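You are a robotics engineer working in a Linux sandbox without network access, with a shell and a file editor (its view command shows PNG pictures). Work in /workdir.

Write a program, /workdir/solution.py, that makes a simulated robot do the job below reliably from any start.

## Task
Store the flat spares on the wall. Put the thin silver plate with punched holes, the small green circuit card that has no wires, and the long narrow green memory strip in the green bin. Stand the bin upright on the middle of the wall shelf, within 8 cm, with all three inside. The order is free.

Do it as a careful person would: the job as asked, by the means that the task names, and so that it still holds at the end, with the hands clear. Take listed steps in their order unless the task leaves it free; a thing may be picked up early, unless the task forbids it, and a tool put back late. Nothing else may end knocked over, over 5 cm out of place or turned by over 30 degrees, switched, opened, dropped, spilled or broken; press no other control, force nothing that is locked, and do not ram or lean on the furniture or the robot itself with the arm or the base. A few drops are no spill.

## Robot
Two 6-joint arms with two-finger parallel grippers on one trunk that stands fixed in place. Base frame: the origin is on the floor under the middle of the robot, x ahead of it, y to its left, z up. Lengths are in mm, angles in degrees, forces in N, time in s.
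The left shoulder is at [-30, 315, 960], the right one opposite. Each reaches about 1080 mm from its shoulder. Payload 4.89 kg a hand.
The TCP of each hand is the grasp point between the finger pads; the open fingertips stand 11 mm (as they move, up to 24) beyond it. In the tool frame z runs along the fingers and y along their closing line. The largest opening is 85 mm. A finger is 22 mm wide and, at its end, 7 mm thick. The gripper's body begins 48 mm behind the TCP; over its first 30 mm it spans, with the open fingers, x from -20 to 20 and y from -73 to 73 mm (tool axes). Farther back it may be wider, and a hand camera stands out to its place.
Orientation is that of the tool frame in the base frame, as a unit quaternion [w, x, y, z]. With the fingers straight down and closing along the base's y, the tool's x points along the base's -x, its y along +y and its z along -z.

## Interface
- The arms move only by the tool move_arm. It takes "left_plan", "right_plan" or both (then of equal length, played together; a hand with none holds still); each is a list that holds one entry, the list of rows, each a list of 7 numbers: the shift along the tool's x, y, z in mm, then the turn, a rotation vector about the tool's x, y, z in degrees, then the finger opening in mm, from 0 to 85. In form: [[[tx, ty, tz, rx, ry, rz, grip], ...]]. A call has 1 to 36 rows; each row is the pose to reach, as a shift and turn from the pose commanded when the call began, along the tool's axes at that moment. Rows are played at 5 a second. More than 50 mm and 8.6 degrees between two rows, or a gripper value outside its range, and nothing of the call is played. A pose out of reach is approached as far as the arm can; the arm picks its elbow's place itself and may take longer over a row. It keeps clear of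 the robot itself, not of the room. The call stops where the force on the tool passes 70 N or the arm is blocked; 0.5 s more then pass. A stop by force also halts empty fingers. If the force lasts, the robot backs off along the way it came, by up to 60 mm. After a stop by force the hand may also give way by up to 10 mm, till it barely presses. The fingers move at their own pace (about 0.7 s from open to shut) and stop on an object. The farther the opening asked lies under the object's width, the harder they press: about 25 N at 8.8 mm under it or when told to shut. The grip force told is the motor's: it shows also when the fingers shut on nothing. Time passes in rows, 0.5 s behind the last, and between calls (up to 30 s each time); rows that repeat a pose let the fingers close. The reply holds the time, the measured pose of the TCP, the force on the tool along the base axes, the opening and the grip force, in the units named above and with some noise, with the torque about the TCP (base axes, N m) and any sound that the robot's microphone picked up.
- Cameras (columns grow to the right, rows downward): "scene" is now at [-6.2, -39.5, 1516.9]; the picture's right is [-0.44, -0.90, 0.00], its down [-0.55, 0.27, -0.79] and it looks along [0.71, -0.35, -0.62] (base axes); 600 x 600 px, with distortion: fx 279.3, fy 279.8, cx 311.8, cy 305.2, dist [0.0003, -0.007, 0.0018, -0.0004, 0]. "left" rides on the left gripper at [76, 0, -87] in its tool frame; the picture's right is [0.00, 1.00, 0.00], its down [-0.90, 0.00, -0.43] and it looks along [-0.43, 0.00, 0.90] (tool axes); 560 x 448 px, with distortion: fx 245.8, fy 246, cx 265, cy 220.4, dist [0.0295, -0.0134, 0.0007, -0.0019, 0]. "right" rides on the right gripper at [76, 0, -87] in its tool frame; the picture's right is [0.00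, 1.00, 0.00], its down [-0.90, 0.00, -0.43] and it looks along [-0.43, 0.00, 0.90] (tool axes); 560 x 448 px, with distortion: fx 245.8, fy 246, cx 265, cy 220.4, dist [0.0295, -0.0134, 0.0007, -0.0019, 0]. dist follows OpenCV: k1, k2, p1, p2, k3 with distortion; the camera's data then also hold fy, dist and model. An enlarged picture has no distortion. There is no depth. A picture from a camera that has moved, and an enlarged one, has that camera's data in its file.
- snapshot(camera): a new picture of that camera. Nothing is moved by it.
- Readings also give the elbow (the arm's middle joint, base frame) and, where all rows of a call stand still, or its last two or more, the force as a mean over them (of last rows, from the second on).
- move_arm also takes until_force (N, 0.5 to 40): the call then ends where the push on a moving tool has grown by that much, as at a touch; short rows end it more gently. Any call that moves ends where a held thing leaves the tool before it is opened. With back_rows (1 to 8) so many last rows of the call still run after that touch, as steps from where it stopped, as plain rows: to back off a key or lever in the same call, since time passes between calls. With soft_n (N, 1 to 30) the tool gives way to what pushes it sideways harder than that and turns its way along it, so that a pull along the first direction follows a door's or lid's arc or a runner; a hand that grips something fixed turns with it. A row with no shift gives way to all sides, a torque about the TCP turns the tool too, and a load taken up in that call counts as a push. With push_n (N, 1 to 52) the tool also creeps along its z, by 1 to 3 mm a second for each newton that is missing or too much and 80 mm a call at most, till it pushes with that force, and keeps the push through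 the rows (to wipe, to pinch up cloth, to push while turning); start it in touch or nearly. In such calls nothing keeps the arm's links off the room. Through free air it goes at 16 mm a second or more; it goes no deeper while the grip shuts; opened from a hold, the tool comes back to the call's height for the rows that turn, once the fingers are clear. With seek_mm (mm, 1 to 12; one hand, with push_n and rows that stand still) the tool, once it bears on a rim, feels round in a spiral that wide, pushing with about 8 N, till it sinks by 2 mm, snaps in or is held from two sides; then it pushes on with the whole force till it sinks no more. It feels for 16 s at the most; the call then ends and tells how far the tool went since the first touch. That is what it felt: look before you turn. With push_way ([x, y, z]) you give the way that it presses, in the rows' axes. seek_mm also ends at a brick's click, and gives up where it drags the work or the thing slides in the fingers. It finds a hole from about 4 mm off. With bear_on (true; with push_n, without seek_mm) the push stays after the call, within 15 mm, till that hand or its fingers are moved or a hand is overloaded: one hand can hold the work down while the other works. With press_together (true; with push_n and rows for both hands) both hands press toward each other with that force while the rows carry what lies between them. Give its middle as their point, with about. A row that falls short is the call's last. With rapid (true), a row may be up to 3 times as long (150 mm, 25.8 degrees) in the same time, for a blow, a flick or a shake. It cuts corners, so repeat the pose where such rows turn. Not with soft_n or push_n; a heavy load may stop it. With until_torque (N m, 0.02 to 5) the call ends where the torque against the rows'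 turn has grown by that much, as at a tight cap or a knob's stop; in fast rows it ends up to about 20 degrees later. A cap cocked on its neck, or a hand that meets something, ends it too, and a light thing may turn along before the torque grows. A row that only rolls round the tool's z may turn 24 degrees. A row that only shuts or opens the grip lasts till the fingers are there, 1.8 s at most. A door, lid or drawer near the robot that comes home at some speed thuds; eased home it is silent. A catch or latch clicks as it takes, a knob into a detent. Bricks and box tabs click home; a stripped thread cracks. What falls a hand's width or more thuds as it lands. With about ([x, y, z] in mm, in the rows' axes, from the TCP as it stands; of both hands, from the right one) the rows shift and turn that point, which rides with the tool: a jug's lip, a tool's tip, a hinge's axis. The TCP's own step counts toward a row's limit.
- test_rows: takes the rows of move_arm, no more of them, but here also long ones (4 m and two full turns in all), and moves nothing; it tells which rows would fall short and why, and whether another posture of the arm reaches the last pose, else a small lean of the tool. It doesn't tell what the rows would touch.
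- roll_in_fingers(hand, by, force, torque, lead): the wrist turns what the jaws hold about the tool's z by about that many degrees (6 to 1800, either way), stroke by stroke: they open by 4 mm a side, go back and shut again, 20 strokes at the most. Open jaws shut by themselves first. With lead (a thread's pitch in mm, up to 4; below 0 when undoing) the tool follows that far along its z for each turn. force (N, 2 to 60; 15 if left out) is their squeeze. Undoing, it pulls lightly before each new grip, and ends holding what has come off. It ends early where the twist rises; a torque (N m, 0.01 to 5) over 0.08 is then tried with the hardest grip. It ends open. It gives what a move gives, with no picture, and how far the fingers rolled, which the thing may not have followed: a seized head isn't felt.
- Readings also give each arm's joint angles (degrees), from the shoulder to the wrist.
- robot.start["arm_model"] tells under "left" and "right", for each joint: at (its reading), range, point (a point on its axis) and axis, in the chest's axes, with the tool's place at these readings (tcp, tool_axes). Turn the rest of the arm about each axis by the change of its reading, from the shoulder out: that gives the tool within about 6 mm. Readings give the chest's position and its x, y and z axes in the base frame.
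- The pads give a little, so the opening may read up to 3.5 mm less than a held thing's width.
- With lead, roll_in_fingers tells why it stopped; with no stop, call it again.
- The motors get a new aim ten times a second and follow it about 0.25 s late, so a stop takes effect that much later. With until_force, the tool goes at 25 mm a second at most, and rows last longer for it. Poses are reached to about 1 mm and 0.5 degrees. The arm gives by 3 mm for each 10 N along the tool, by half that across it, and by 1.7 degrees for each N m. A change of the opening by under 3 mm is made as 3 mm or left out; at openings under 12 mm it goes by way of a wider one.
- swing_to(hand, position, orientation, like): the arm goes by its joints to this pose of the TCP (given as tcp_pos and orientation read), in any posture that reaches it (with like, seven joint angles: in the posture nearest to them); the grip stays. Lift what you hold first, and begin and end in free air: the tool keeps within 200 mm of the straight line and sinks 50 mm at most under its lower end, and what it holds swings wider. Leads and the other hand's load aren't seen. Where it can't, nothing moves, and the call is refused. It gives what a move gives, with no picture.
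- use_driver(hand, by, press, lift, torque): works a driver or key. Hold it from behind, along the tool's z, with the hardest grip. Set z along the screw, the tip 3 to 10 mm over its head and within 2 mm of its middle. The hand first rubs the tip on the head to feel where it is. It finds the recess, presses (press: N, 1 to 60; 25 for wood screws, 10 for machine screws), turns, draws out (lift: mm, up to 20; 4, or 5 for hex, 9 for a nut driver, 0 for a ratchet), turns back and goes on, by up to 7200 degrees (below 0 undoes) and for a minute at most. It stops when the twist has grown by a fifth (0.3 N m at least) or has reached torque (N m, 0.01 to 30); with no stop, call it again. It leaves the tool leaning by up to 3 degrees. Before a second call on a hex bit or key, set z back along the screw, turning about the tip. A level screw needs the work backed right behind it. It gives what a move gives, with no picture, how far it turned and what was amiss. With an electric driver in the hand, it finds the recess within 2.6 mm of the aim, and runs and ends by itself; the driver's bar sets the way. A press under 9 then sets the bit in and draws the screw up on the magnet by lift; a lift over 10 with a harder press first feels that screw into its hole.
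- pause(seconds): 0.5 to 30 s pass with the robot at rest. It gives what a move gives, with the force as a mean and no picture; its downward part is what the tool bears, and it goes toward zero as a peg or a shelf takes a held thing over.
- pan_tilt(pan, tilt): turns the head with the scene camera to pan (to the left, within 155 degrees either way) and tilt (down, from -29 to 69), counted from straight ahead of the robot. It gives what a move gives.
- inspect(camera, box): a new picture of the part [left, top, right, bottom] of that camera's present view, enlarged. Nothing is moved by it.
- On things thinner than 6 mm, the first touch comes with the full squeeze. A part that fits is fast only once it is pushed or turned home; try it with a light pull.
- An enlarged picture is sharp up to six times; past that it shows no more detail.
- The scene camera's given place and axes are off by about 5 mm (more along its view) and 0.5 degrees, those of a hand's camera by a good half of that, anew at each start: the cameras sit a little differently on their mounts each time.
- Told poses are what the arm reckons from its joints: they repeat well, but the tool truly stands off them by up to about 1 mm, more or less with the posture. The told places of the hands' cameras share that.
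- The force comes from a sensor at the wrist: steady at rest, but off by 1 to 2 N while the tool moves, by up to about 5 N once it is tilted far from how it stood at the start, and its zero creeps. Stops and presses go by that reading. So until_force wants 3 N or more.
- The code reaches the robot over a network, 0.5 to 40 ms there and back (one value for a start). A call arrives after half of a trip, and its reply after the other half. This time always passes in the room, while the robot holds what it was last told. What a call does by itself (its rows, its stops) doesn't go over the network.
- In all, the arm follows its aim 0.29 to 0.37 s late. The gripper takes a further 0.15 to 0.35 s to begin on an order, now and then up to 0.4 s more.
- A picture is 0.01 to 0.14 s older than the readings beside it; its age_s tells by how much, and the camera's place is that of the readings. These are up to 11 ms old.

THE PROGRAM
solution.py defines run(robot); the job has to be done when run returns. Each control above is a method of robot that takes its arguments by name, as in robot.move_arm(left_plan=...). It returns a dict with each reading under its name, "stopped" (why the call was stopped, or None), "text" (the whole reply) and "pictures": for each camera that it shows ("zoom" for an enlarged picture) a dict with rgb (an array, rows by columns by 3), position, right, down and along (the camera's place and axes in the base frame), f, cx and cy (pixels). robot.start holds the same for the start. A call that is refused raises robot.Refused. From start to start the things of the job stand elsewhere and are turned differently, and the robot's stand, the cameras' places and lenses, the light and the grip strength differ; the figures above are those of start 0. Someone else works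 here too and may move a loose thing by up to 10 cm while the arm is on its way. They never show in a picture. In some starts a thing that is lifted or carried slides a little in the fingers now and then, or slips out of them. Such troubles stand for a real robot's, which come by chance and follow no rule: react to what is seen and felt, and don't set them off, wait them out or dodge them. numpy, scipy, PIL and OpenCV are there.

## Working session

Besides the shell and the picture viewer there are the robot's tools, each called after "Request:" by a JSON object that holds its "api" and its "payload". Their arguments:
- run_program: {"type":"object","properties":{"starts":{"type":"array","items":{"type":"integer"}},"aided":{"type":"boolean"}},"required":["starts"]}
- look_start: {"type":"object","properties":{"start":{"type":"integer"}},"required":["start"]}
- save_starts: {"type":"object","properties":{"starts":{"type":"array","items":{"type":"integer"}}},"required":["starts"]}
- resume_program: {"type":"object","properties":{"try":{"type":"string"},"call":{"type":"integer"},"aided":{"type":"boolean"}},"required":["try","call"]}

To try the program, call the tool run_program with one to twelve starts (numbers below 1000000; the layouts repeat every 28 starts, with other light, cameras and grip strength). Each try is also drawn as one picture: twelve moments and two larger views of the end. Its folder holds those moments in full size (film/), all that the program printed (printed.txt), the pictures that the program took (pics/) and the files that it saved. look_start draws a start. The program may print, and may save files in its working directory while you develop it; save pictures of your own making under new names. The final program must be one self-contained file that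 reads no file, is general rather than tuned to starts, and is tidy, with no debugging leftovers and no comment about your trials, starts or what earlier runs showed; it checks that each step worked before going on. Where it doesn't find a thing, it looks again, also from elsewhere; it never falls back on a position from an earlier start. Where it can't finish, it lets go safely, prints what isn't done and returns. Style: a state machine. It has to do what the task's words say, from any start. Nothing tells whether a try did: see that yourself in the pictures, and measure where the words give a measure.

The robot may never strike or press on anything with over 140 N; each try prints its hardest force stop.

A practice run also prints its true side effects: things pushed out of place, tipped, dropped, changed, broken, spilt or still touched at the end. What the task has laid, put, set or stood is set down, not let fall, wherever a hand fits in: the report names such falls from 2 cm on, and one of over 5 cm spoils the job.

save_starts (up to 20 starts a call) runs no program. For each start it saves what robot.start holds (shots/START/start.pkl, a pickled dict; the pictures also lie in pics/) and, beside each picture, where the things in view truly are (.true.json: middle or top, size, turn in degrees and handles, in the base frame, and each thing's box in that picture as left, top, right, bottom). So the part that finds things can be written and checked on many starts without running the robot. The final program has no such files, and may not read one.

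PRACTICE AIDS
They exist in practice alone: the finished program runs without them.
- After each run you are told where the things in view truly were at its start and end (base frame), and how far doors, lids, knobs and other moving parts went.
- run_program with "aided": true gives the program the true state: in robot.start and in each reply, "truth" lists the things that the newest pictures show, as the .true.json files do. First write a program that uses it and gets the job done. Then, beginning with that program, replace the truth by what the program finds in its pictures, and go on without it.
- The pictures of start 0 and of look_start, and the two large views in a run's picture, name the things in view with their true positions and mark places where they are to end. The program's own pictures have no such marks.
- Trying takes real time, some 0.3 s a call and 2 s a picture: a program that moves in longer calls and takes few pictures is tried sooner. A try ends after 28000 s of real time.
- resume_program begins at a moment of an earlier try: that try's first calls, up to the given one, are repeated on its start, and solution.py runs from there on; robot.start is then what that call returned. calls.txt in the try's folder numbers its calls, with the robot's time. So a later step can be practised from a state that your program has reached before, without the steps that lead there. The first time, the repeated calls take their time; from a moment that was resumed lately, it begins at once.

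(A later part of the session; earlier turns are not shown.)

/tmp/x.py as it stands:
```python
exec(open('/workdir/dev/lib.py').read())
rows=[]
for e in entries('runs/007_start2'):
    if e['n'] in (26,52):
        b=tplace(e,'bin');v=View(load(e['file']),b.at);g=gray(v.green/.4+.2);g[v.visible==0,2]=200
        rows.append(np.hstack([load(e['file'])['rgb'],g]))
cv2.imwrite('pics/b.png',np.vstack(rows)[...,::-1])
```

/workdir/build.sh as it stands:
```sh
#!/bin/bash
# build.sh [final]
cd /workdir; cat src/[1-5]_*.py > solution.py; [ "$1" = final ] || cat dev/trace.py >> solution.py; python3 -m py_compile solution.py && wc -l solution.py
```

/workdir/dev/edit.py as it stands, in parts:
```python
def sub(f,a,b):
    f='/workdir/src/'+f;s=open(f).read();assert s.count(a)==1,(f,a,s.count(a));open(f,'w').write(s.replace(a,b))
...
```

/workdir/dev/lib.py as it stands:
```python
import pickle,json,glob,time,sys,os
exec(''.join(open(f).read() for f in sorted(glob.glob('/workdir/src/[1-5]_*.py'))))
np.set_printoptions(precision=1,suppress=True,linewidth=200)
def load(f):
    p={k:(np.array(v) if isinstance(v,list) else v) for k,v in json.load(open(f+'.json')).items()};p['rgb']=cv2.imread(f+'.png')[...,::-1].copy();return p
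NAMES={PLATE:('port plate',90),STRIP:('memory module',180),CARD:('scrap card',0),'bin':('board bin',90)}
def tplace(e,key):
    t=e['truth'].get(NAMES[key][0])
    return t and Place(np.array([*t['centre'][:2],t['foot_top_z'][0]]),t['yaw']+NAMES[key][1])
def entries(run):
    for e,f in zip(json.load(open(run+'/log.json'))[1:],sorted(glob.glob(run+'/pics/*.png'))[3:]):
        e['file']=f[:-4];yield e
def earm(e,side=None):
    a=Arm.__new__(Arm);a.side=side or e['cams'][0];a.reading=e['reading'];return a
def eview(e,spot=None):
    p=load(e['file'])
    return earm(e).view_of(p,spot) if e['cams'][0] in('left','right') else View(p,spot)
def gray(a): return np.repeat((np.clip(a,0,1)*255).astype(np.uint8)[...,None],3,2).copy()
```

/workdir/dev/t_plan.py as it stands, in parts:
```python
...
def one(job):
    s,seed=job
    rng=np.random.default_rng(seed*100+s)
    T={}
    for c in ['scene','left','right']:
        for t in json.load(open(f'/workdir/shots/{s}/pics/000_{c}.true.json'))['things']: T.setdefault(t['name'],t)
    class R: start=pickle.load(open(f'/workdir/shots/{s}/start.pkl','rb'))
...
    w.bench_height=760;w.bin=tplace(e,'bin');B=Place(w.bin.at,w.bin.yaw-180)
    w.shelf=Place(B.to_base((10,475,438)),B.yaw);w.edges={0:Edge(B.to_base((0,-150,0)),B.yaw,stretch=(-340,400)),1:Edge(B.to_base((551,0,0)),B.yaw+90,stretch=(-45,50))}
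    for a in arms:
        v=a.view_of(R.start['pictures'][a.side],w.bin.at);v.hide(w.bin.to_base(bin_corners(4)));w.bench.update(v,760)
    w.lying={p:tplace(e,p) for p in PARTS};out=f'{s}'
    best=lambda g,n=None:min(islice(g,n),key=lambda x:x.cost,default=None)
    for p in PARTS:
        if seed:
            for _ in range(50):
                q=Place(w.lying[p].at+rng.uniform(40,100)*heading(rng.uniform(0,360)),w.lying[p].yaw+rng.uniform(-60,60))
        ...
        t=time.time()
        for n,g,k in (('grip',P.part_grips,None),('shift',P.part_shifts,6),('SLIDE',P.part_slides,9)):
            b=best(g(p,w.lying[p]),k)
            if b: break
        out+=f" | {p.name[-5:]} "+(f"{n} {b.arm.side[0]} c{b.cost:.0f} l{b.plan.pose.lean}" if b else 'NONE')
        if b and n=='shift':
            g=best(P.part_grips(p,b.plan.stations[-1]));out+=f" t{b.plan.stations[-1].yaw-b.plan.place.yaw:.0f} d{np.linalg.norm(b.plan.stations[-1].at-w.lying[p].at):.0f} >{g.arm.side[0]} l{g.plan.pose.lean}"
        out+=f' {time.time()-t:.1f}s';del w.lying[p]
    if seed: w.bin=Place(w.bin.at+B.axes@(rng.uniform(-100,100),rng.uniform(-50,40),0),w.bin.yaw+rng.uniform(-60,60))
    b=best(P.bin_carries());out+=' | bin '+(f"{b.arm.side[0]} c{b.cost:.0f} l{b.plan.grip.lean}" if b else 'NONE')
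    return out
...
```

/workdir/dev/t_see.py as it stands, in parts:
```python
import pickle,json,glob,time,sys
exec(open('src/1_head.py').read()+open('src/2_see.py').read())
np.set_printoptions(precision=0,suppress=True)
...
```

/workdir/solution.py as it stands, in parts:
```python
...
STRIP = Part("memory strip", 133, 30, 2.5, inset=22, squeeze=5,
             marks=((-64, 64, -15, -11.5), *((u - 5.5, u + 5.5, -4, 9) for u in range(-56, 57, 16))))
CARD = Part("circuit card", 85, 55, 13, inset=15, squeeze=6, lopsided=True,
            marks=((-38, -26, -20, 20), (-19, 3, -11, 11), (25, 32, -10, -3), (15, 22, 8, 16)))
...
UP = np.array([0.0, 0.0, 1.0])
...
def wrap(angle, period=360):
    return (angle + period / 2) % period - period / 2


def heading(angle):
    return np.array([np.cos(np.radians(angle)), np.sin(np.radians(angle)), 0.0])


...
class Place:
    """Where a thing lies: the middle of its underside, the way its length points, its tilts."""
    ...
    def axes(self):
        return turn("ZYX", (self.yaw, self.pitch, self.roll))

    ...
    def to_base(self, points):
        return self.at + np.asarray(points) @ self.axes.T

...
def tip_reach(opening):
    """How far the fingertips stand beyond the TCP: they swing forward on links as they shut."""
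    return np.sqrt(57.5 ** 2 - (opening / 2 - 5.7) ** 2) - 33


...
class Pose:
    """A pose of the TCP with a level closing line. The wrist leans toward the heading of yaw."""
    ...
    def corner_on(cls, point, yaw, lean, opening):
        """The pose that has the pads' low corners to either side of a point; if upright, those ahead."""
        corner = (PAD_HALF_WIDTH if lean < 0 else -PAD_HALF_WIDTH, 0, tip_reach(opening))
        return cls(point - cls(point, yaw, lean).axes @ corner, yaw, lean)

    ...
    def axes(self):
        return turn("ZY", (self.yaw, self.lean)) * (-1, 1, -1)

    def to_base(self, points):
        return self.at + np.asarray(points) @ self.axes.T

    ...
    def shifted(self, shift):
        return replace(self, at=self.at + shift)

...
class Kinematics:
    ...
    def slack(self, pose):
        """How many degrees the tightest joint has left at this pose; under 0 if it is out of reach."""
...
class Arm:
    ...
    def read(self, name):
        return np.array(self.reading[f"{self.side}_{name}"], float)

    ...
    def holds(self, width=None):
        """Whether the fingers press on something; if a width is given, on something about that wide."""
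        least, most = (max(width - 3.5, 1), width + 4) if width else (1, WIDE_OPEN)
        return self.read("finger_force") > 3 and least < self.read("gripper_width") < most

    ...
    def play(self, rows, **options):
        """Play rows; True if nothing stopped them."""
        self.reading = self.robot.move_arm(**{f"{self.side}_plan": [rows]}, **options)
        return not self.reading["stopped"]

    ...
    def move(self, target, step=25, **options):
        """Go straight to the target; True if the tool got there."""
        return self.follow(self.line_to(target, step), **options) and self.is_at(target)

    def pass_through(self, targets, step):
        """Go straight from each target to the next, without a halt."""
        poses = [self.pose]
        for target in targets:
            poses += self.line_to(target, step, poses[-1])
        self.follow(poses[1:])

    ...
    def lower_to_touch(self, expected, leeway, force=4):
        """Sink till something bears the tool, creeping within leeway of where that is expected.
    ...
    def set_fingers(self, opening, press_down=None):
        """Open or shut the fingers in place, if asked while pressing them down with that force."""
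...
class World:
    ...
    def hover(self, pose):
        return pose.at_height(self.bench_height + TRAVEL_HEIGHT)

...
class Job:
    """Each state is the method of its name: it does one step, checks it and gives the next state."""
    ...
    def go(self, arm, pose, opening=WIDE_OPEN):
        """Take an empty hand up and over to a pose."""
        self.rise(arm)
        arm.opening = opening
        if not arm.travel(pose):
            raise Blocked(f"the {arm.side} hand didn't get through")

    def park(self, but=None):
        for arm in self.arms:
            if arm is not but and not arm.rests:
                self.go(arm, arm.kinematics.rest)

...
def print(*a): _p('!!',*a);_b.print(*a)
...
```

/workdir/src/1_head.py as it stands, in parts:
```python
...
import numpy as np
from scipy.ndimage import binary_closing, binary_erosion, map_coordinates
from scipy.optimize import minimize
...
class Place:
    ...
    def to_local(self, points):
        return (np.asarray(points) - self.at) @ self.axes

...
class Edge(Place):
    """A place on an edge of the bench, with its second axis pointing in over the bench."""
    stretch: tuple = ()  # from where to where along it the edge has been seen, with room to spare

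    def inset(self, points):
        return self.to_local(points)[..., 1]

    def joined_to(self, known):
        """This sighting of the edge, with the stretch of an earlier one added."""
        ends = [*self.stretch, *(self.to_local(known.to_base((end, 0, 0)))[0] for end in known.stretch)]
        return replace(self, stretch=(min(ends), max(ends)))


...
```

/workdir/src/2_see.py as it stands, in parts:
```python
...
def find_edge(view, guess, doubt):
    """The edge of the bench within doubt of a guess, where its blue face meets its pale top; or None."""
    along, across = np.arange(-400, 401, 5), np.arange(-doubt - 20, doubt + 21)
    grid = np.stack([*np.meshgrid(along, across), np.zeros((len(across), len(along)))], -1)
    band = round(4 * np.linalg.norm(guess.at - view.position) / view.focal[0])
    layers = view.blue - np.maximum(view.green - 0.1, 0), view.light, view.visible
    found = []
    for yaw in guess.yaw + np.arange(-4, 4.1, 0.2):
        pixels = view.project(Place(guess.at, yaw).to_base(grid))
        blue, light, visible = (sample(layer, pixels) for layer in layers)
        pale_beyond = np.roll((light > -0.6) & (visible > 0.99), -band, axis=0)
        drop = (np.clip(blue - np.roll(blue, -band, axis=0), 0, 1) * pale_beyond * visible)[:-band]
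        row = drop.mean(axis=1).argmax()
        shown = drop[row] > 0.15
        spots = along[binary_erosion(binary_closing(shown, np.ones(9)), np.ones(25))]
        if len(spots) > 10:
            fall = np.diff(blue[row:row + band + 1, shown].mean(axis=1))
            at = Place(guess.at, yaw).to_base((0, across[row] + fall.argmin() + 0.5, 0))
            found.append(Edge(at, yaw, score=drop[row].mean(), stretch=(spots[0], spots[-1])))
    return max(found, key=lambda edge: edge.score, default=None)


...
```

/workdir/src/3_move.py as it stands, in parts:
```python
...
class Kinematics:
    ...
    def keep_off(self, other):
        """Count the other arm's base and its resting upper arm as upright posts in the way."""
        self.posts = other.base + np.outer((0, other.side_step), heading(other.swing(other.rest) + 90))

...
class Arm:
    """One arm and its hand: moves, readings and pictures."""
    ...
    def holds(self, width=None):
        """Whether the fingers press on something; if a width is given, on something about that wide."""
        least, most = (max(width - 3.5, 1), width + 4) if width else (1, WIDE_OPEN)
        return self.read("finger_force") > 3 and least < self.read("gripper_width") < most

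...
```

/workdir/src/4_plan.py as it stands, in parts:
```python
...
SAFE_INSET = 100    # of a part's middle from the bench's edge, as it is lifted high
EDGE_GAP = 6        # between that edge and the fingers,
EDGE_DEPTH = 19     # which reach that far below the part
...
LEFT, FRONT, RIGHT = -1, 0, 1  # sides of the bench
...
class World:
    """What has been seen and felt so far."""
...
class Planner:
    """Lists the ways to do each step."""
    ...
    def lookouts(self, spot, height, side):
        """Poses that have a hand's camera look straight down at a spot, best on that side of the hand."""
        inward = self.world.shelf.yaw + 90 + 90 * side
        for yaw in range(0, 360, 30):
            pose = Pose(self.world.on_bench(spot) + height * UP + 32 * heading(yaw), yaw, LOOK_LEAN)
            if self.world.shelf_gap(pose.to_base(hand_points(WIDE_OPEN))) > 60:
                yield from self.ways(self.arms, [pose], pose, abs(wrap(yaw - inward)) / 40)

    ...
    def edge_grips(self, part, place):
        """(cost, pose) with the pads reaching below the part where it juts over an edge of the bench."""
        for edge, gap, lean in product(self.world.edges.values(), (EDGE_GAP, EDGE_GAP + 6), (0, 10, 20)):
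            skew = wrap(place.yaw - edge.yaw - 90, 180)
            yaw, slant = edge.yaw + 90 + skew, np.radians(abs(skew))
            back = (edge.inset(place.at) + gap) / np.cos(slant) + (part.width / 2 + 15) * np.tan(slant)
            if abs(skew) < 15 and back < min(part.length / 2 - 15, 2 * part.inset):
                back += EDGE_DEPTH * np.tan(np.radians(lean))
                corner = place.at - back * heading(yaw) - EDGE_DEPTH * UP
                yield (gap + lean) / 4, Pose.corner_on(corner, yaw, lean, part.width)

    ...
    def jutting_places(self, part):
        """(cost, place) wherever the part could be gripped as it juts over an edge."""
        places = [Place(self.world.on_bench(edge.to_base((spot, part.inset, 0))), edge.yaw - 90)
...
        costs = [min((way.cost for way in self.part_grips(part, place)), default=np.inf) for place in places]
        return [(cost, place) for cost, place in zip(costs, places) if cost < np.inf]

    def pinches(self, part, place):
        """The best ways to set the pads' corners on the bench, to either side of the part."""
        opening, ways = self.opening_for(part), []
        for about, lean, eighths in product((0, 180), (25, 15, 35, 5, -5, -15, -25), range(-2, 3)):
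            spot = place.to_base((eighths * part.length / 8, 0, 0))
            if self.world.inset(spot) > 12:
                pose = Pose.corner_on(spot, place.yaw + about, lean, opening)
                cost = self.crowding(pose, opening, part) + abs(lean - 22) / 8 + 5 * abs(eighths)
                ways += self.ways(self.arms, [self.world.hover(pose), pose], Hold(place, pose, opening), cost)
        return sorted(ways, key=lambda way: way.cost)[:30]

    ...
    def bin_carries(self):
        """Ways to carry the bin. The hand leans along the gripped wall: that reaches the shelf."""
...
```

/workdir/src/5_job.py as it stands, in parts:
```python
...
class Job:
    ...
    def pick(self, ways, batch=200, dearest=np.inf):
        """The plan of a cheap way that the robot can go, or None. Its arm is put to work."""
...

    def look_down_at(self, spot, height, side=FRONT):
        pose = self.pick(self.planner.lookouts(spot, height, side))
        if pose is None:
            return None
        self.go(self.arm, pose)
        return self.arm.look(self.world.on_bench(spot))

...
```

```bash
cd /workdir && cat > dev/x_pinch.py <<'E'

def run(robot):
    job=Job(robot);job.park();arm=job.arms[1];w=job.world;w.bench_height=760
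    rng=np.random.default_rng(1)
    def truth(r,name):
        t=r['truth'];t=t['things'] if isinstance(t,dict) else t
        t=[x for x in t if x['name']==name]
        return t and Place(np.array([*t[0]['centre'][:2],760.]),t[0]['yaw'])
    def close(part,push,step):
        end=part.width-part.squeeze
        ops=[arm.opening]*3+list(np.arange(arm.opening-step,part.width+3,-step))+[end]*3
        arm.opening=end
        o=dict(push_n=push,push_way=(-UP@arm.axes).tolist()) if push else {}
        arm.play([[0.0]*6+[float(x)] for x in ops],**o)
    M=dict(A=(4,99),B=(8,99),C=(6,3.3),D=(0,99),E=(12,99))
    for part,name in((STRIP,'memory module'),(CARD,'scrap card')):
        place=truth(robot.start,name);res={m:[] for m in M}
        op=part.width+16
        about=max((0,180),key=lambda a:min(arm.kinematics.slack(Pose.corner_on(place.at,place.yaw+a,l,op)) for l in(15,30)))
        yaw=place.yaw+about
        job.go(arm,w.hover(Pose.corner_on(place.at,yaw,25,op)),op)
        for i in range(6):
            for m in M:
                yaw+=wrap(place.yaw-yaw,180)
                at=place.at+rng.choice([-1,1])*rng.uniform(2,5)*heading(yaw+90)
                pose=Pose.corner_on(at+rng.uniform(-10,10)*heading(yaw),yaw+rng.uniform(-1,1),(25,15,32)[i%3],op)
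                arm.opening=op;arm.move(pose.shifted(20*UP))
                early=arm.lower_to_touch(pose,8)
                close(part,*M[m]);ok=arm.holds(part.width);F=arm.read('finger_force');z=arm.pose.at[2];fz=arm.read('ft_force')[2]
                if ok:
                    p=Pose.corner_on(pose.to_base((-11,0,tip_reach(op)))+2.5*UP,pose.yaw,pose.lean,part.width)
                    arm.pass_through([p,p.shifted(10*heading(yaw)),p,p.shifted(-UP)],5);ok=arm.holds(part.width) or 'lost'
                arm.set_fingers(op);arm.move(pose.shifted(20*UP))
                if ok is True or ok is np.True_: place=Place(at,pose.yaw);res[m].append(f'{F:.0f}/{fz:.0f}')
                else:
                    new=truth(robot.snapshot(camera='right'),name) or truth(robot.snapshot(camera='scene'),name) or place
                    res[m].append('moved' if np.linalg.norm(new.at-place.at)>15 else 'LOST' if ok else f'MISS{pose.lean}');place=new
        for m in M: print(part.name[-5:],m,*res[m])
    job.park()
E
cat src/[1-5]_*.py dev/x_pinch.py > solution.py
```

```text
(no output)
```

Request:
{"api": "run_program", "payload": {"starts": [53,8,34,2], "aided": true}}

```text
start 53: the program ran to its end; ended at 703 s after 369 calls; force stops 1, the hardest at 70 N; side effects: none; picture: runs/021_start53/film.png
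truly, at the start (base frame, mm): port plate middle [469.0, 72.0, 761.0], turned -123.0 degrees; board bin middle [380.0, -120.0, 802.0], turned 0.0 degrees; scrap card middle [456.0, -327.0, 766.0], turned 169.0 degrees; memory module middle [296.0, -319.0, 761.0], turned 112.0 degrees; parts shelf top [850.0, -130.0, 1198.0], turned -90.0 degrees
truly, at the end (base frame, mm): port plate middle [469.0, 72.0, 761.0], turned -123.0 degrees; board bin middle [380.0, -120.0, 802.0], turned 0.0 degrees; scrap card middle [452.0, -306.0, 766.0], turned 169.0 degrees; memory module middle [315.0, -307.0, 761.0], turned 122.0 degrees; parts shelf top [850.0, -130.0, 1198.0], turned -90.0 degrees
strip A MISS25 MISS15 20/5 22/1 MISS15 MISS32
strip B MISS25 MISS15 17/10 MISS25 22/10 MISS32
strip C MISS25 MISS15 MISS32 24/8 22/3 24/5
strip D 20/9 MISS15 LOST MISS25 21/8 MISS32
strip E MISS25 MISS15 LOST 23/11 MISS15 23/13
 card A 27/3 27/2 27/3 27/6 27/5 27/5
 card B 27/9 27/8 28/6 27/7 26/9 27/8
 card C 27/6 26/6 27/6 27/5 27/8 27/5
 card D 27/12 27/12 27/11 27/11 27/11 27/11
 card E 27/14 27/14 33/11 28/12 27/10 33/11

start 8: the program ran to its end; ended at 719 s after 368 calls; force stops 0; side effects: none; picture: runs/021_start8/film.png
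truly, at the start (base frame, mm): port plate middle [860.0, -181.0, 761.0], turned 142.0 degrees; board bin middle [608.0, -353.0, 802.0], turned -45.0 degrees; scrap card middle [385.0, -445.0, 766.0], turned -7.0 degrees; memory module middle [254.0, -623.0, 761.0], turned -46.0 degrees; parts shelf top [934.0, -693.0, 1198.0], turned -135.0 degrees
truly, at the end (base frame, mm): port plate middle [860.0, -181.0, 761.0], turned 142.0 degrees; board bin middle [608.0, -353.0, 802.0], turned -45.0 degrees; scrap card middle [362.0, -424.0, 766.0], turned 6.0 degrees; memory module middle [319.0, -582.0, 761.0], turned -58.0 degrees; parts shelf top [934.0, -693.0, 1198.0], turned -135.0 degrees
strip A moved 14/2 14/5 15/6 14/3 15/2
strip B 13/6 15/10 13/8 16/9 13/8 15/5
strip C 14/6 13/6 14/6 13/6 13/6 14/6
strip D 14/5 12/5 13/5 14/5 15/6 14/6
strip E 15/12 15/12 15/12 15/12 15/13 16/12
 card A 16/4 16/4 20/7 16/5 moved 16/6
 card B 16/9 16/8 16/8 17/6 16/10 16/10
 card C 18/7 16/6 17/6 19/7 16/4 16/4
 card D 16/13 16/14 16/13 21/14 16/14 20/15
 card E 17/10 16/15 20/13 21/14 16/13 20/14

start 34: the program ran to its end; ended at 753 s after 368 calls; force stops 0; side effects: none; picture: runs/021_start34/film.png
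truly, at the start (base frame, mm): port plate middle [443.0, 155.0, 761.0], turned 135.0 degrees; board bin middle [430.0, -170.0, 802.0], turned 0.0 degrees; scrap card middle [465.0, -406.0, 766.0], turned -105.0 degrees; memory module middle [333.0, -500.0, 761.0], turned -67.0 degrees; parts shelf top [900.0, -180.0, 1198.0], turned -90.0 degrees
truly, at the end (base frame, mm): port plate middle [443.0, 155.0, 761.0], turned 135.0 degrees; board bin middle [430.0, -170.0, 802.0], turned 0.0 degrees; scrap card middle [449.0, -387.0, 766.0], turned -105.0 degrees; memory module middle [316.0, -483.0, 761.0], turned -57.0 degrees; parts shelf top [900.0, -180.0, 1198.0], turned -90.0 degrees
strip A 9/3 9/6 8/5 9/3 9/3 8/3
strip B 8/6 9/7 9/6 8/7 8/8 moved
strip C 10/7 9/6 10/7 8/7 10/3 10/7
strip D 9/6 9/6 8/5 8/7 8/7 8/6
strip E 9/13 9/10 10/14 9/11 10/11 7/2
 card A 12/3 13/3 11/6 11/6 14/3 12/2
 card B 13/9 13/8 13/7 12/8 13/9 13/8
 card C 12/6 14/6 13/8 14/5 13/6 14/6
 card D 14/12 12/12 11/10 13/11 13/11 12/10
 card E 13/12 11/11 13/12 12/11 13/14 13/11

start 2: the program ran to its end; ended at 743 s after 369 calls; force stops 0; side effects: none; picture: runs/021_start2/film.png
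truly, at the start (base frame, mm): port plate middle [406.0, 2.0, 761.0], turned -120.0 degrees; board bin middle [380.0, -220.0, 802.0], turned 0.0 degrees; scrap card middle [454.0, -533.0, 766.0], turned -139.0 degrees; memory module middle [406.0, -666.0, 761.0], turned -13.0 degrees; parts shelf top [850.0, -230.0, 1198.0], turned -90.0 degrees
truly, at the end (base frame, mm): port plate middle [406.0, 2.0, 761.0], turned -120.0 degrees; board bin middle [380.0, -220.0, 802.0], turned 0.0 degrees; scrap card middle [448.0, -517.0, 766.0], turned -144.0 degrees; memory module middle [388.0, -669.0, 761.0], turned -15.0 degrees; parts shelf top [850.0, -230.0, 1198.0], turned -90.0 degrees
strip A 12/4 12/4 14/4 12/3 11/4 12/4
strip B 13/6 14/6 15/7 12/7 12/7 15/10
strip C 14/4 15/7 15/4 15/4 12/6 15/7
strip D 12/6 12/6 12/6 12/6 13/6 16/7
strip E 13/12 LOST 16/13 13/12 13/12 14/13
 card A 19/4 18/4 20/6 19/3 LOST 20/4
 card B 19/8 20/9 20/7 19/10 18/7 20/8
 card C 19/7 21/7 21/4 18/7 23/6 19/7
 card D 20/12 20/14 20/13 20/12 20/13 20/13
 card E 20/12 19/12 20/13 19/13 19/13 19/11
```

```bash
cd /workdir && grep -n -i "stop" runs/021_start53/calls.txt | grep -v "changed by" | head -5; sed -n 1,6p runs/021_start53/calls.txt | cut -c1-200; sed -e "s/M=dict(A=.*/M=dict(A=(4,99,5),G=(4,99,2),H=(6,3.3,2))/; s/def close(part,push,step):/def close(part,push,step,sq):/; s/end=part.width-part.squeeze/end=part.width-sq/; s/for part,name in((STRIP,'memory module'),(CARD,'scrap card')):/for part,name in((STRIP,'memory module'),):/; s/for i in range(6):/for i in range(9):/" dev/x_pinch.py > /tmp/x.py; python3 - <<'E'
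s=open('/tmp/x.py').read()
s=s.replace("                if ok:\n","                roll=np.degrees(arm.axes[2,1]);tq=arm.read('wrist_torque')@heading(yaw);print(m,ok,round(roll,2),round(tq,2),arm.read('gripper_width'),F,round(z,1),round(float((at-place.at)@heading(yaw+90)),1),file=LOG,flush=True)\n                if ok:\n",1).replace("def run(robot):","LOG=open('x.txt','w')\ndef run(robot):")
open('/tmp/x.py','w').write(s)
E
cat src/[1-5]_*.py /tmp/x.py > solution.py
```

```text
1 5.1 s move_arm
2 8.2 s move_arm
3 12.3 s move_arm
4 14.2 s move_arm
5 16.8 s move_arm
6 20.1 s move_arm
```

Request:
{"api": "run_program", "payload": {"starts": [53,25,81,5], "aided": true}}

```text
start 53: the program ran to its end; ended at 296 s after 170 calls; force stops 0; side effects: none; picture: runs/022_start53/film.png
truly, at the start (base frame, mm): port plate middle [469.0, 72.0, 761.0], turned -123.0 degrees; board bin middle [380.0, -120.0, 802.0], turned 0.0 degrees; scrap card middle [456.0, -327.0, 766.0], turned 169.0 degrees; memory module middle [296.0, -319.0, 761.0], turned 112.0 degrees; parts shelf top [850.0, -130.0, 1198.0], turned -90.0 degrees
truly, at the end (base frame, mm): port plate middle [469.0, 72.0, 761.0], turned -123.0 degrees; board bin middle [380.0, -120.0, 802.0], turned 0.0 degrees; scrap card middle [456.0, -327.0, 766.0], turned 169.0 degrees; memory module middle [331.0, -295.0, 761.0], turned 122.0 degrees; parts shelf top [850.0, -130.0, 1198.0], turned -90.0 degrees
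strip A 16/3 MISS15 LOST 22/7 MISS15 23/6 21/5 18/4 18/5
strip G MISS25 MISS15 MISS32 MISS25 MISS15 MISS32 4/5 MISS15 MISS32
strip H LOST MISS15 MISS32 13/7 LOST MISS32 15/6 MISS15 MISS32

start 25: the program ran to its end; ended at 251 s after 167 calls; force stops 0; side effects: none; picture: runs/022_start25/film.png
truly, at the start (base frame, mm): port plate middle [469.0, 72.0, 761.0], turned -123.0 degrees; board bin middle [380.0, -120.0, 802.0], turned 0.0 degrees; scrap card middle [456.0, -327.0, 766.0], turned 169.0 degrees; memory module middle [296.0, -319.0, 761.0], turned 112.0 degrees; parts shelf top [850.0, -130.0, 1198.0], turned -90.0 degrees
truly, at the end (base frame, mm): port plate middle [469.0, 72.0, 761.0], turned -123.0 degrees; board bin middle [380.0, -120.0, 802.0], turned 0.0 degrees; scrap card middle [456.0, -327.0, 766.0], turned 169.0 degrees; memory module middle [300.0, -310.0, 761.0], turned 112.0 degrees; parts shelf top [850.0, -130.0, 1198.0], turned -90.0 degrees
strip A 10/5 MISS15 10/4 10/5 MISS15 10/4 MISS25 MISS15 10/4
strip G MISS25 MISS15 3/4 3/4 MISS15 MISS32 MISS25 MISS15 MISS32
strip H 5/8 MISS15 MISS32 MISS25 MISS15 MISS32 MISS25 MISS15 MISS32

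start 81: the program ran to its end; ended at 251 s after 168 calls; force stops 0; side effects: none; picture: runs/022_start81/film.png
truly, at the start (base frame, mm): port plate middle [469.0, 72.0, 761.0], turned -123.0 degrees; board bin middle [380.0, -120.0, 802.0], turned 0.0 degrees; scrap card middle [456.0, -327.0, 766.0], turned 169.0 degrees; memory module middle [296.0, -319.0, 761.0], turned 112.0 degrees; parts shelf top [850.0, -130.0, 1198.0], turned -90.0 degrees
truly, at the end (base frame, mm): port plate middle [469.0, 72.0, 761.0], turned -123.0 degrees; board bin middle [380.0, -120.0, 802.0], turned 0.0 degrees; scrap card middle [456.0, -327.0, 766.0], turned 169.0 degrees; memory module middle [306.0, -360.0, 761.0], turned 109.0 degrees; parts shelf top [850.0, -130.0, 1198.0], turned -90.0 degrees
strip A moved MISS15 15/5 13/3 MISS15 13/4 MISS25 MISS15 14/3
strip G 5/3 MISS15 LOST MISS25 MISS15 4/7 6/-0 MISS15 4/3
strip H MISS25 MISS15 12/7 MISS25 MISS15 4/4 MISS25 MISS15 3/3

start 5: the program ran to its end; ended at 316 s after 168 calls; force stops 0; side effects: none; picture: runs/022_start5/film.png
truly, at the start (base frame, mm): port plate middle [375.0, 209.0, 761.0], turned 153.0 degrees; board bin middle [430.0, -170.0, 802.0], turned 0.0 degrees; scrap card middle [357.0, -352.0, 766.0], turned -141.0 degrees; memory module middle [335.0, -494.0, 761.0], turned -1.0 degrees; parts shelf top [900.0, -180.0, 1198.0], turned -90.0 degrees
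truly, at the end (base frame, mm): port plate middle [375.0, 209.0, 761.0], turned 153.0 degrees; board bin middle [430.0, -170.0, 802.0], turned 0.0 degrees; scrap card middle [357.0, -352.0, 766.0], turned -141.0 degrees; memory module middle [339.0, -503.0, 761.0], turned -1.0 degrees; parts shelf top [900.0, -180.0, 1198.0], turned -90.0 degrees
strip A 19/4 18/5 19/5 17/5 17/4 18/5 18/4 19/6 MISS32
strip G MISS25 3/4 5/4 7/4 MISS15 5/4 LOST 4/4 4/7
strip H 5/4 MISS15 5/5 MISS25 12/7 MISS32 11/7 4/7 MISS32
```

```bash
cd /workdir && ./build.sh; paste runs/022_start53/x.txt runs/022_start25/x.txt runs/022_start81/x.txt runs/022_start5/x.txt | sed 's/False/-/g; s/True/+/g'
```

```text
1646 solution.py
A + 0.08 -0.03 28.3 16.4 786.1 -4.9	A + 0.13 -0.02 29.1 10.0 786.3 -4.9	A - -0.17 -0.25 25.6 0.7 786.8 -4.9	A + 0.05 0.17 29.3 19.4 786.0 -4.9
G - 0.22 -0.01 28.7 0.7 787.0 2.9	G - 0.04 0.03 29.7 2.5 786.2 2.9	G + -0.26 -0.06 29.6 5.1 785.7 2.9	G - -0.19 0.18 31.9 1.5 787.0 2.9
H + -0.03 -0.04 29.7 3.1 786.1 -3.6	H + -0.14 0.14 29.7 4.8 786.2 -3.6	H - 0.06 -0.09 46.0 0.0 790.1 -3.6	H + 0.04 0.18 29.6 4.7 786.0 -3.6
A - -0.08 0.05 46.5 0.1 795.7 -3.6	A - -0.06 -0.05 45.9 0.1 804.0 -3.6	A - -0.38 -0.07 46.0 0.1 803.4 -3.6	A + 0.04 0.17 28.7 17.5 785.5 -3.6
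G - -0.06 -0.03 46.5 0.0 800.2 -3.4	G - 0.15 -0.09 45.9 0.0 804.0 -3.4	G - -0.38 -0.01 46.0 0.1 803.4 -3.4	G + -0.02 0.14 29.3 3.4 785.8 -3.4
H - -0.08 0.02 46.5 0.1 794.4 -2.6	H - 0.15 -0.08 45.9 0.2 804.0 -2.6	H - -0.38 -0.03 46.0 0.1 803.4 -2.6	H - 0.15 0.22 29.6 2.9 785.6 -2.6
A + -0.05 -0.1 29.0 14.3 786.1 -3.5	A + 0.11 0.01 29.7 10.4 786.0 -3.5	A + -0.19 -0.08 29.2 14.7 785.7 -3.5	A + -0.14 0.22 28.7 19.0 785.8 -3.5
G - -0.16 -0.15 28.3 0.7 786.7 -4.2	G + -0.04 0.01 29.7 3.1 785.8 -4.2	G + -0.21 -0.09 29.6 13.3 785.6 -4.2	G + 0.14 0.14 29.6 5.0 785.8 -4.2
H - 0.16 -0.14 27.6 0.5 786.8 4.9	H - 0.05 0.0 29.7 2.5 785.8 4.9	H + -0.28 -0.25 29.6 12.4 785.6 4.9	H + 0.05 0.23 29.6 4.8 785.8 4.9
A + 0.06 -0.02 28.7 21.8 786.2 -3.9	A + 0.06 -0.01 29.1 9.9 786.3 -3.9	A + -0.2 -0.15 29.2 13.2 785.6 -3.9	A + 0.06 0.23 28.7 17.4 786.0 -3.9
G - 0.08 -0.09 27.6 0.0 787.5 2.1	G + -0.01 0.03 29.7 3.1 786.3 2.1	G - -0.2 -0.09 29.6 2.8 785.7 2.1	G + -0.02 0.21 29.3 6.6 786.0 2.1
H + 0.05 -0.09 29.0 13.1 786.1 2.2	H - 0.01 -0.02 29.7 2.9 786.1 2.2	H - -0.22 -0.09 36.3 0.0 785.0 2.2	H - -0.13 0.15 28.4 0.1 787.5 2.2
A - -0.12 0.02 45.8 0.1 788.1 -2.8	A - -0.14 -0.01 45.9 0.0 802.4 -2.8	A - -0.1 -0.12 46.4 0.0 803.8 -2.8	A + 0.04 0.12 28.7 16.8 785.6 -2.8
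G - -0.02 0.01 34.3 2.0 786.6 3.5	G - 0.27 -0.01 45.9 0.0 798.7 3.5	G - -0.1 -0.05 46.4 0.0 801.9 3.5	G - 0.13 0.12 29.3 2.8 785.6 3.5
H + 0.02 0.16 33.2 3.5 785.9 4.0	H - -0.05 -0.04 45.9 0.0 795.5 4.0	H - -0.1 -0.05 46.4 0.1 801.9 4.0	H + -0.15 0.2 29.3 12.4 785.7 4.0
A + 0.02 -0.03 29.0 23.3 785.9 4.4	A + -0.02 -0.04 29.1 9.9 786.0 4.4	A + -0.26 -0.16 29.2 12.6 785.7 4.4	A + 0.07 0.24 28.7 18.3 785.8 4.4
G - -0.15 -0.08 28.3 0.2 787.5 -4.6	G - 0.02 -0.02 29.7 2.4 785.9 -4.6	G + -0.19 -0.16 29.6 3.7 785.5 -4.6	G + -0.02 0.23 29.6 5.0 785.7 -4.6
H - -0.29 -0.09 28.0 0.1 786.8 2.8	H - -0.0 -0.03 29.7 3.0 785.9 2.8	H + -0.06 -0.25 29.6 3.7 785.8 2.8	H - 0.42 0.22 28.1 0.0 786.6 2.8
A + 0.04 -0.11 28.7 21.0 786.1 -4.5	A - -0.12 -0.05 45.9 0.0 785.1 -4.5	A - 0.01 -0.12 46.0 0.0 792.1 -4.5	A + 0.02 0.12 29.3 17.9 785.9 -4.5
G + 0.02 -0.07 29.7 4.5 786.3 3.9	G - -0.08 0.03 29.7 2.4 786.1 3.9	G + -0.24 -0.11 29.2 6.5 785.8 3.9	G + -0.01 0.12 29.6 3.2 787.1 3.9
H + -0.07 -0.09 28.7 15.3 786.1 3.4	H - -0.07 -0.02 29.7 3.0 786.2 3.4	H - 0.64 -0.12 27.9 0.4 786.2 3.4	H + 0.02 0.22 29.3 11.1 786.0 3.4
A + -0.08 0.03 28.7 17.6 785.8 -3.8	A - -0.04 -0.05 45.9 0.1 801.9 -3.8	A - -0.08 -0.09 45.6 0.0 803.1 -3.8	A + -0.12 0.12 29.3 18.8 785.7 -3.8
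G - 0.19 0.12 27.6 0.1 787.0 -4.5	G - -0.02 -0.05 45.9 0.0 796.5 -4.5	G - 0.02 -0.05 45.6 0.1 804.0 -4.5	G + -0.06 0.16 29.3 4.3 785.7 -4.5
H - 0.41 -0.01 28.0 0.9 786.4 2.7	H - -0.09 -0.06 45.9 0.0 786.9 2.7	H - 0.05 -0.09 45.6 0.0 798.0 2.7	H + -0.03 0.1 29.6 3.7 785.7 2.7
A + 0.04 -0.11 28.3 17.7 786.0 2.2	A + -0.07 -0.02 29.7 10.1 785.9 2.2	A + -0.25 -0.16 29.2 14.1 785.4 2.2	A - 0.17 0.12 24.1 0.1 787.3 2.2
G - 0.27 -0.07 28.3 0.1 787.4 3.1	G - -0.1 -0.04 29.7 2.8 785.9 3.1	G + -0.1 -0.15 29.6 3.9 785.5 3.1	G + 0.03 0.24 29.6 4.2 785.8 3.1
H - 0.06 -0.11 28.3 0.1 786.7 3.2	H - 0.04 -0.1 29.7 2.7 786.0 3.2	H + 0.1 -0.19 29.6 3.4 785.5 3.2	H - -0.11 0.08 28.4 0.2 786.8 3.2
```

```bash
cd /workdir && grep -B32 -A16 "slipped" runs/020_start27/trace.txt | grep -v "fit_bin\|    fit \|snapshot" | cut -c1-150
```

```text
     96 t201.2 r n24 [365.4, -361.7, 784.8] F[-1.4, -0.8, -0.1] w45.9/0.1 stopped in row 17 (right hand): touch
     97 t203.4 r n6 [366.1, -362.2, 786.3] F[1.5, 0.2, 4.4] w29.2/14.2
     98 t208.1 r n25 [437.5, -620.1, 788.8] F[-1.0, -0.1, 0.5] w24.8/0.1 stopped in row 21 (right hand): the held thing left the tool; the commanded
     99 t210.0 r n3 [437.6, -620.2, 788.8] F[-1.1, -0.2, -0.1] w45.9/0.1
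     100 t212.1 r n7 [436.9, -619.7, 920.5] F[-1.3, -0.3, -0.8] w45.9/0.0
== approach_part memory strip cpu 22
     102 t214.2 r n2 [438.0, -620.2, 920.5] F[-1.1, -0.3, -0.5] w85.1/0.0
    identify memory strip [429.0, -584.8, 768.6] yaw 269.3 score 0.88 ERR [2.0, -1.8, 8.6] -0.7 tilt 0
== shift_part memory strip cpu 24
     105 t216.2 r n2 [428.9, -584.4, 920.2] F[-1.4, -1.3, 0.2] w45.9/0.0
     106 t223.7 r n24 [428.0, -584.9, 784.8] F[-0.8, -0.4, 0.9] w45.9/0.1 stopped in row 17 (right hand): touch
     107 t226.8 r n6 [428.3, -585.0, 786.7] F[-2.7, -1.8, 5.6] w29.2/16.4
     108 t229.3 r n9 [437.5, -648.1, 786.8] F[-1.5, -0.4, 0.9] w29.2/16.4
     109 t231.0 r n3 [437.5, -648.1, 786.8] F[-1.1, -0.4, -0.1] w45.9/0.1
     110 t233.1 r n7 [437.2, -647.6, 920.3] F[-1.1, -0.4, -0.7] w45.9/0.0
== approach_part memory strip cpu 24
     112 t238.6 r n24 [436.8, -688.9, 920.4] F[-0.3, -0.1, 0.2] w84.7/0.1
    find_edge  [378.1, -671.5, 760.4] yaw -0.3 score 0.32 stretch [-90.0, 115.0]
    identify memory strip [435.9, -651.4, 773.8] yaw 270.2 score 0.87 ERR [-1.1, -6.4, 13.8] 0.2 tilt 0
== grip_part memory strip cpu 24
     115 t240.9 r n2 [436.8, -689.0, 920.4] F[-0.3, -0.1, 0.2] w45.9/0.0
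     116 t248.1 r n9 [435.6, -688.9, 765.1] F[-0.1, -0.6, 0.1] w45.9/0.0
     117 t249.9 r n3 [435.6, -688.9, 765.2] F[-0.3, -0.6, 0.0] w29.6/17.4
== carry_part memory strip cpu 24
     118 t254.0 r n17 [436.0, -616.1, 990.7] F[0.2, -0.6, -0.3] w29.6/17.0
     120 t255.9 r n13 [470.0, -356.3, 990.3] F[0.4, -0.2, -0.6] w25.2/0.0 heard: thud stopped in row 7 (right hand): the held thing left the tool; the
!! The memory strip slipped out of the fingers.
== check_part memory strip cpu 24
     122 t259.2 r n13 [415.1, -117.9, 960.2] F[-1.0, -0.9, -0.7] w85.1/0.1
    find memory strip [445.8, -113.7, 766.4] yaw 269.4 score 0.31 ERR [-31.2, 277.3, 6.4] -0.6 tilt 0
== find_part memory strip cpu 25
     125 t261.8 r n7 [501.2, -312.7, 1040.3] F[-0.8, -0.7, -1.2] w85.1/0.1
    find memory strip [479.0, -390.7, 760.4] yaw 269.7 score 0.88 ERR [2.0, 0.3, 0.4] -0.3 tilt 0
== measure_edge memory strip cpu 26
     128 t265.5 r n9 [199.9, -268.6, 1009.7] F[0.1, -1.1, -0.6] w85.1/0.2
    find_edge  [233.5, -128.7, 760.4] yaw -90.5 score 0.21 stretch [45.0, 320.0]
```

```bash
cd /workdir && cat > /tmp/e.py <<'E'
exec(open('/workdir/dev/edit.py').read())
sub('1_head.py','binary_closing, binary_erosion,','binary_closing, binary_opening,')
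sub('1_head.py','the edge has been seen, with room to spare','the edge has been seen')
sub('2_see.py','''        spots = along[binary_erosion(binary_closing(shown, np.ones(9)), np.ones(25))]
        if len(spots) > 10:''','''        spots = along[binary_opening(binary_closing(shown, np.ones(13)), np.ones(35))]
        if len(spots):''')
sub('4_plan.py','EDGE_GAP = 6        # between that edge and the fingers,','EDGE_ROOM = 90      # free along that edge, to either side of a part that juts over it\nEDGE_GAP = 6        # between the edge and the fingers,')
sub('4_plan.py','''                  for edge in self.world.edges.values() for spot in np.arange(*edge.stretch, 25)]''','''                  for edge in self.world.edges.values()
                  for spot in np.arange(edge.stretch[0] + EDGE_ROOM, edge.stretch[1] - EDGE_ROOM, 25)]''')
sub('4_plan.py','''            if abs(skew) < 15 and back < min(part.length / 2 - 15, 2 * part.inset):''','''            room = min((edge.to_local(place.at)[0] - edge.stretch) * (1, -1))
            if abs(skew) < 15 and back < min(part.length / 2 - 15, 2 * part.inset) and room > EDGE_ROOM - 15:''')
sub('4_plan.py','(25, 15, 35, 5, -5, -15, -25)','(25, 15, 35, -15, -25)')
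sub('4_plan.py','abs(lean - 22) / 8 + 5 * abs(eighths)','abs(abs(lean) - 25) / 5 + 2 * (lean < 0) + 5 * abs(eighths)')
sub('3_move.py','self.read("finger_force") > 3','self.read("finger_force") > 4')
sub('5_job.py','''    def look_down_at(self, spot, height, side=FRONT):
        pose = self.pick(self.planner.lookouts(spot, height, side))''','''    def look_down_at(self, spot, height, side=FRONT):
        pose = self.pick(self.planner.lookouts(spot, height, side))''')
sub('4_plan.py','''        """Poses that have a hand's camera look straight down at a spot, best on that side of the hand."""
        inward = self.world.shelf.yaw + 90 + 90 * side
''','''        """Poses that have a hand's camera look straight down at a spot.

        The hand is best kept toward the wall; at an end of the bench, out beyond that end.
        """
        best = self.world.shelf.yaw + 90 - 90 * side
''')
sub('4_plan.py','abs(wrap(yaw - inward)) / 40','abs(wrap(yaw - best)) / 25')
E
python3 /tmp/e.py; ./build.sh; awk 'length>120' src/*.py; sed -i 's/stretch=(-340,400)/stretch=(-400,460)/; s/stretch=(-45,50)/stretch=(-145,165)/; s/w.bin.yaw+rng.uniform(-60,60)/w.bin.yaw+rng.uniform(-25,25)/' dev/t_plan.py;  python3 dev/t_plan.py 0 1 2 3 > /tmp/p.txt; grep "NONE\|SLIDE\|l-[12]5 t" /tmp/p.txt
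```

```text
1652 solution.py
0 | plate shift l c8 l-25 t-47 d92 >r l0 0.5s | strip shift r c11 l25 t4 d128 >r l0 0.5s |  card shift r c19 l35 t-5 d170 >r l0 0.5s | bin r c2 l-40
11 | plate shift r c11 l-25 t-73 d141 >r l0 0.5s | strip shift r c15 l25 t-44 d231 >r l0 0.6s |  card shift r c10 l25 t-7 d183 >r l0 0.5s | bin r c2 l-40
12 | plate shift l c9 l25 t50 d186 >r l0 0.5s | strip SLIDE r c8 l45 6.8s |  card shift r c10 l25 t-37 d57 >r l0 0.3s | bin r c1 l-40
15 | plate shift l c7 l25 t-39 d113 >r l0 0.4s | strip SLIDE r c8 l45 1.4s |  card shift r c11 l25 t-75 d118 >r l0 0.4s | bin r c1 l-40
22 | plate shift r c7 l25 t44 d123 >r l0 0.5s | strip shift r c16 l25 t-56 d283 >r l0 0.5s |  card shift r c22 l-25 t-158 d163 >r l0 0.5s | bin r c1 l-40
11 | plate shift r c11 l-25 t-74 d142 >r l0 0.5s | strip shift r c10 l25 t3 d173 >r l0 0.5s |  card shift r c14 l25 t-33 d195 >r l0 0.5s | bin r c2 l-40
12 | plate shift l c7 l25 t14 d202 >r l0 0.5s | strip SLIDE r c4 l10 6.5s |  card shift r c13 l25 t-15 d170 >r l0 0.4s | bin r c2 l-40
15 | plate shift r c7 l25 t7 d195 >r l0 0.5s | strip SLIDE r c2 l10 1.9s |  card shift r c11 l25 t-15 d125 >r l0 0.3s | bin r c1 l-40
19 | plate shift r c9 l-25 t26 d150 >l l0 0.5s | strip shift r c15 l25 t-8 d102 >r l20 0.4s |  card shift r c9 l25 t103 d101 >r l0 0.4s | bin r c0 l-35
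8 | plate shift r c11 l25 t-62 d219 >r l0 0.5s | strip shift r c8 l25 t56 d116 >r l0 0.5s |  card shift r c19 l-25 t-101 d352 >r l0 0.5s | bin r c1 l-40
11 | plate shift r c8 l15 t-38 d75 >r l0 0.5s | strip SLIDE r c3 l25 0.8s |  card shift r c8 l25 t34 d116 >r l0 0.5s | bin r c2 l-40
12 | plate shift l c10 l25 t52 d207 >r l0 0.5s | strip SLIDE r c3 l10 4.0s |  card shift r c8 l25 t2 d39 >r l0 0.3s | bin r c1 l-40
15 | plate shift r c12 l25 t82 d206 >r l0 0.5s | strip SLIDE r c3 l25 2.8s |  card shift r c11 l25 t-102 d160 >r l0 0.4s | bin r c1 l-40
12 | plate shift l c9 l25 t43 d176 >r l0 0.5s | strip SLIDE r c1 l10 2.2s |  card shift r c9 l25 t-91 d70 >r l0 0.4s | bin r c1 l-40
18 | plate shift l c4 l25 t9 d87 >r l0 0.4s | strip SLIDE r c6 l25 1.9s |  card shift r c18 l-15 t-165 d95 >r l0 0.5s | bin r c0 l-35
21 | plate shift r c9 l25 t43 d178 >l l0 0.5s | strip shift r c14 l25 t44 d261 >r l0 0.4s |  card shift r c14 l25 t-110 d180 >r l0 0.3s | bin NONE
22 | plate shift l c8 l25 t71 d81 >r l0 0.4s | strip SLIDE r c3 l25 1.3s |  card shift r c13 l25 t-133 d162 >r l0 0.3s | bin r c1 l-40
25 | plate shift l c7 l25 t15 d167 >l l0 0.5s | strip SLIDE r c6 l25 1.4s |  card shift r c17 l25 t150 d257 >r l0 0.4s | bin r c1 l-35
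27 | plate shift l c7 l25 t-0 d193 >r l0 0.5s | strip SLIDE r c3 l10 1.9s |  card shift r c11 l25 t115 d110 >r l0 0.4s | bin r c1 l-40
```

```bash
cd /workdir && cat > dev/t_bin.py <<'E'
exec(open('/workdir/dev/lib.py').read())
seen=set()
for s in range(28):
    T={}
    for c in ['scene','left','right']:
        for t in json.load(open(f'/workdir/shots/{s}/pics/000_{c}.true.json'))['things']: T.setdefault(t['name'],t)
    class R: start=pickle.load(open(f'/workdir/shots/{s}/start.pkl','rb'))
    w=World();arms=[Arm(R,'left'),Arm(R,'right')];P=Planner(w,arms);e=dict(truth=T);arms[0].kinematics.keep_off(arms[1].kinematics);arms[1].kinematics.keep_off(arms[0].kinematics)
    w.bench_height=760;b0=tplace(e,'bin');B=Place(b0.at,b0.yaw-180)
    if tuple(b0.at) in seen: continue
    seen.add(tuple(b0.at));w.shelf=Place(B.to_base((10,475,438)),B.yaw);bad=[]
    for r,a,t in product((50,100),range(0,360,45),(-12,0,12)):
        w.bin=Place(b0.at+r*heading(a),b0.yaw+t)
        if not any(P.bin_carries()): bad.append((r,a,t))
    print(s,b0.at,bad)
E
python3 dev/t_bin.py
```

```text
0 [ 608. -353.  760.] []
1 [ 430. -170.  760.] [(100, 225, 12), (100, 270, 12)]
2 [ 380. -220.  760.] []
9 [ 608. -354.  760.] []
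12 [ 380. -120.  760.] []
17 [430. -70. 760.] []
```

```bash
cd /workdir && cat > /tmp/a.py <<'E'
src=open('/workdir/dev/t_bin.py').read().replace('for s in range(28):','for s in (1,):')
exec(src)
class PP(Planner):
    @staticmethod
    def ways(arms,poses,plan,cost=0):
        for a in arms:
            sl=[a.kinematics.slack(p) for p in poses]
            if min(sl)>-8: print(a.side,np.round(sl),plan.grip.yaw,plan.grip.lean,plan.grip.at)
        return []
for r,a,t in ((100,225,12),(0,0,0)):
    w.bin=Place(b0.at+r*heading(a),b0.yaw+t);print('--');list(PP(w,arms).bin_carries())
E
python3 /tmp/a.py
```

```text
1 [ 430. -170.  760.] [(100, 225, 12), (100, 270, 12)]
--
right [28. 26. 26. -0. -0.  1.] 12.0 45 [ 383.9 -336.2  830.2]
right [30. 27. 27. -1. -1.  0.] 12.0 50 [ 384.3 -336.1  834.5]
right [32. 28. 28. -2. -2. -1.] 12.0 55 [ 384.6 -336.   838.9]
right [-3. -2. -2.  8. 19. 24.] 192.0 -45 [ 383.9 -336.2  830.2]
right [-4. -3. -3. 17. 25. 33.] 192.0 -50 [ 384.3 -336.1  834.5]
right [-5. -4. -4. 23. 30. 40.] 192.0 -55 [ 384.6 -336.   838.9]
right [-3. -1.  1.  8. 19. 24.] 12.0 -45 [ 334.7 -145.2  830.2]
right [-3. -1. 21.  8. 19. 24.] 12.0 -45 [ 334.7 -145.2  830.2]
right [-4. -1.  0. 17. 25. 33.] 12.0 -50 [ 334.3 -145.3  834.5]
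right [-4. -1. 20. 17. 25. 33.] 12.0 -50 [ 334.3 -145.3  834.5]
right [-5. -0. -0. 23. 30. 40.] 12.0 -55 [ 334.  -145.4  838.9]
right [-5. -0. 18. 23. 30. 40.] 12.0 -55 [ 334.  -145.4  838.9]
right [-4. -4. -4.  6. 19. 10.] 192.0 -30 [ 341.7 -143.7  818.4]
right [-5. -4. -4. 18. 27. 24.] 192.0 -35 [ 342.2 -143.6  822.2]
right [-6. -5. -5. 26. 34. 35.] 192.0 -40 [ 342.6 -143.6  826.1]
right [-6. -6. -6. 33. 40. 37.] 192.0 -45 [ 343.  -143.5  830.2]
right [-7. -7. -7. 39. 42. 35.] 192.0 -50 [ 343.3 -143.4  834.5]
right [-8. -7. -7. 41. 41. 33.] 192.0 -55 [ 343.6 -143.3  838.9]
right [-3. -1.  1. -0. -0.  1.] 192.0 45 [ 334.7 -145.2  830.2]
right [-4. -1.  0. -1. -1.  0.] 192.0 50 [ 334.3 -145.3  834.5]
right [-5. -0. -0. -2. -2. -1.] 192.0 55 [ 334.  -145.4  838.9]
--
right [ 2.  2.  4.  6. 19. 10.] 0.0 -30 [ 427.  -268.5  818.4]
right [ 2.  2. 24.  6. 19. 10.] 0.0 -30 [ 427.  -268.5  818.4]
right [-0. -0.  2. 18. 27. 24.] 0.0 -35 [ 426.6 -268.5  822.2]
right [-0. -0. 22. 18. 27. 24.] 0.0 -35 [ 426.6 -268.5  822.2]
right [-3. -2.  1. 26. 34. 35.] 0.0 -40 [ 426.1 -268.5  826.1]
right [-3. -2. 20. 26. 34. 35.] 0.0 -40 [ 426.1 -268.5  826.1]
right [-6. -3. -0. 33. 40. 37.] 0.0 -45 [ 425.8 -268.5  830.2]
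right [-6. -3. 19. 33. 40. 37.] 0.0 -45 [ 425.8 -268.5  830.2]
right [34. 32. 30. -0. -0.  1.] 0.0 45 [ 434.2 -268.5  830.2]
right [36. 33. 26. -1. -1.  0.] 0.0 50 [ 434.6 -268.5  834.5]
right [37. 34. 23. -2. -2. -1.] 0.0 55 [ 434.9 -268.5  838.9]
right [14. 15. 15.  8. 19. 24.] 0.0 -45 [425.8 -71.5 830.2]
right [14. 15. 29.  8. 19. 24.] 0.0 -45 [425.8 -71.5 830.2]
right [13. 14. 14. 17. 25. 33.] 0.0 -50 [425.4 -71.5 834.5]
right [13. 14. 28. 17. 25. 33.] 0.0 -50 [425.4 -71.5 834.5]
right [12. 14. 14. 23. 30. 40.] 0.0 -55 [425.1 -71.5 838.9]
right [12. 14. 27. 23. 30. 40.] 0.0 -55 [425.1 -71.5 838.9]
right [ 7.  8.  8.  6. 19. 10.] 180.0 -30 [433.  -71.5 818.4]
right [ 5.  6.  6. 18. 27. 24.] 180.0 -35 [433.4 -71.5 822.2]
right [ 4.  5.  5. 26. 34. 35.] 180.0 -40 [433.9 -71.5 826.1]
right [ 2.  3.  2. 33. 40. 37.] 180.0 -45 [434.2 -71.5 830.2]
right [14. 15. 15. -0. -0.  1.] 180.0 45 [425.8 -71.5 830.2]
right [14. 15.  7. -0. -0.  1.] 180.0 45 [425.8 -71.5 830.2]
right [13. 14. 14. -1. -1.  0.] 180.0 50 [425.4 -71.5 834.5]
right [13. 14.  6. -1. -1.  0.] 180.0 50 [425.4 -71.5 834.5]
right [12. 14. 14. -2. -2. -1.] 180.0 55 [425.1 -71.5 838.9]
right [12. 14.  5. -2. -2. -1.] 180.0 55 [425.1 -71.5 838.9]
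```

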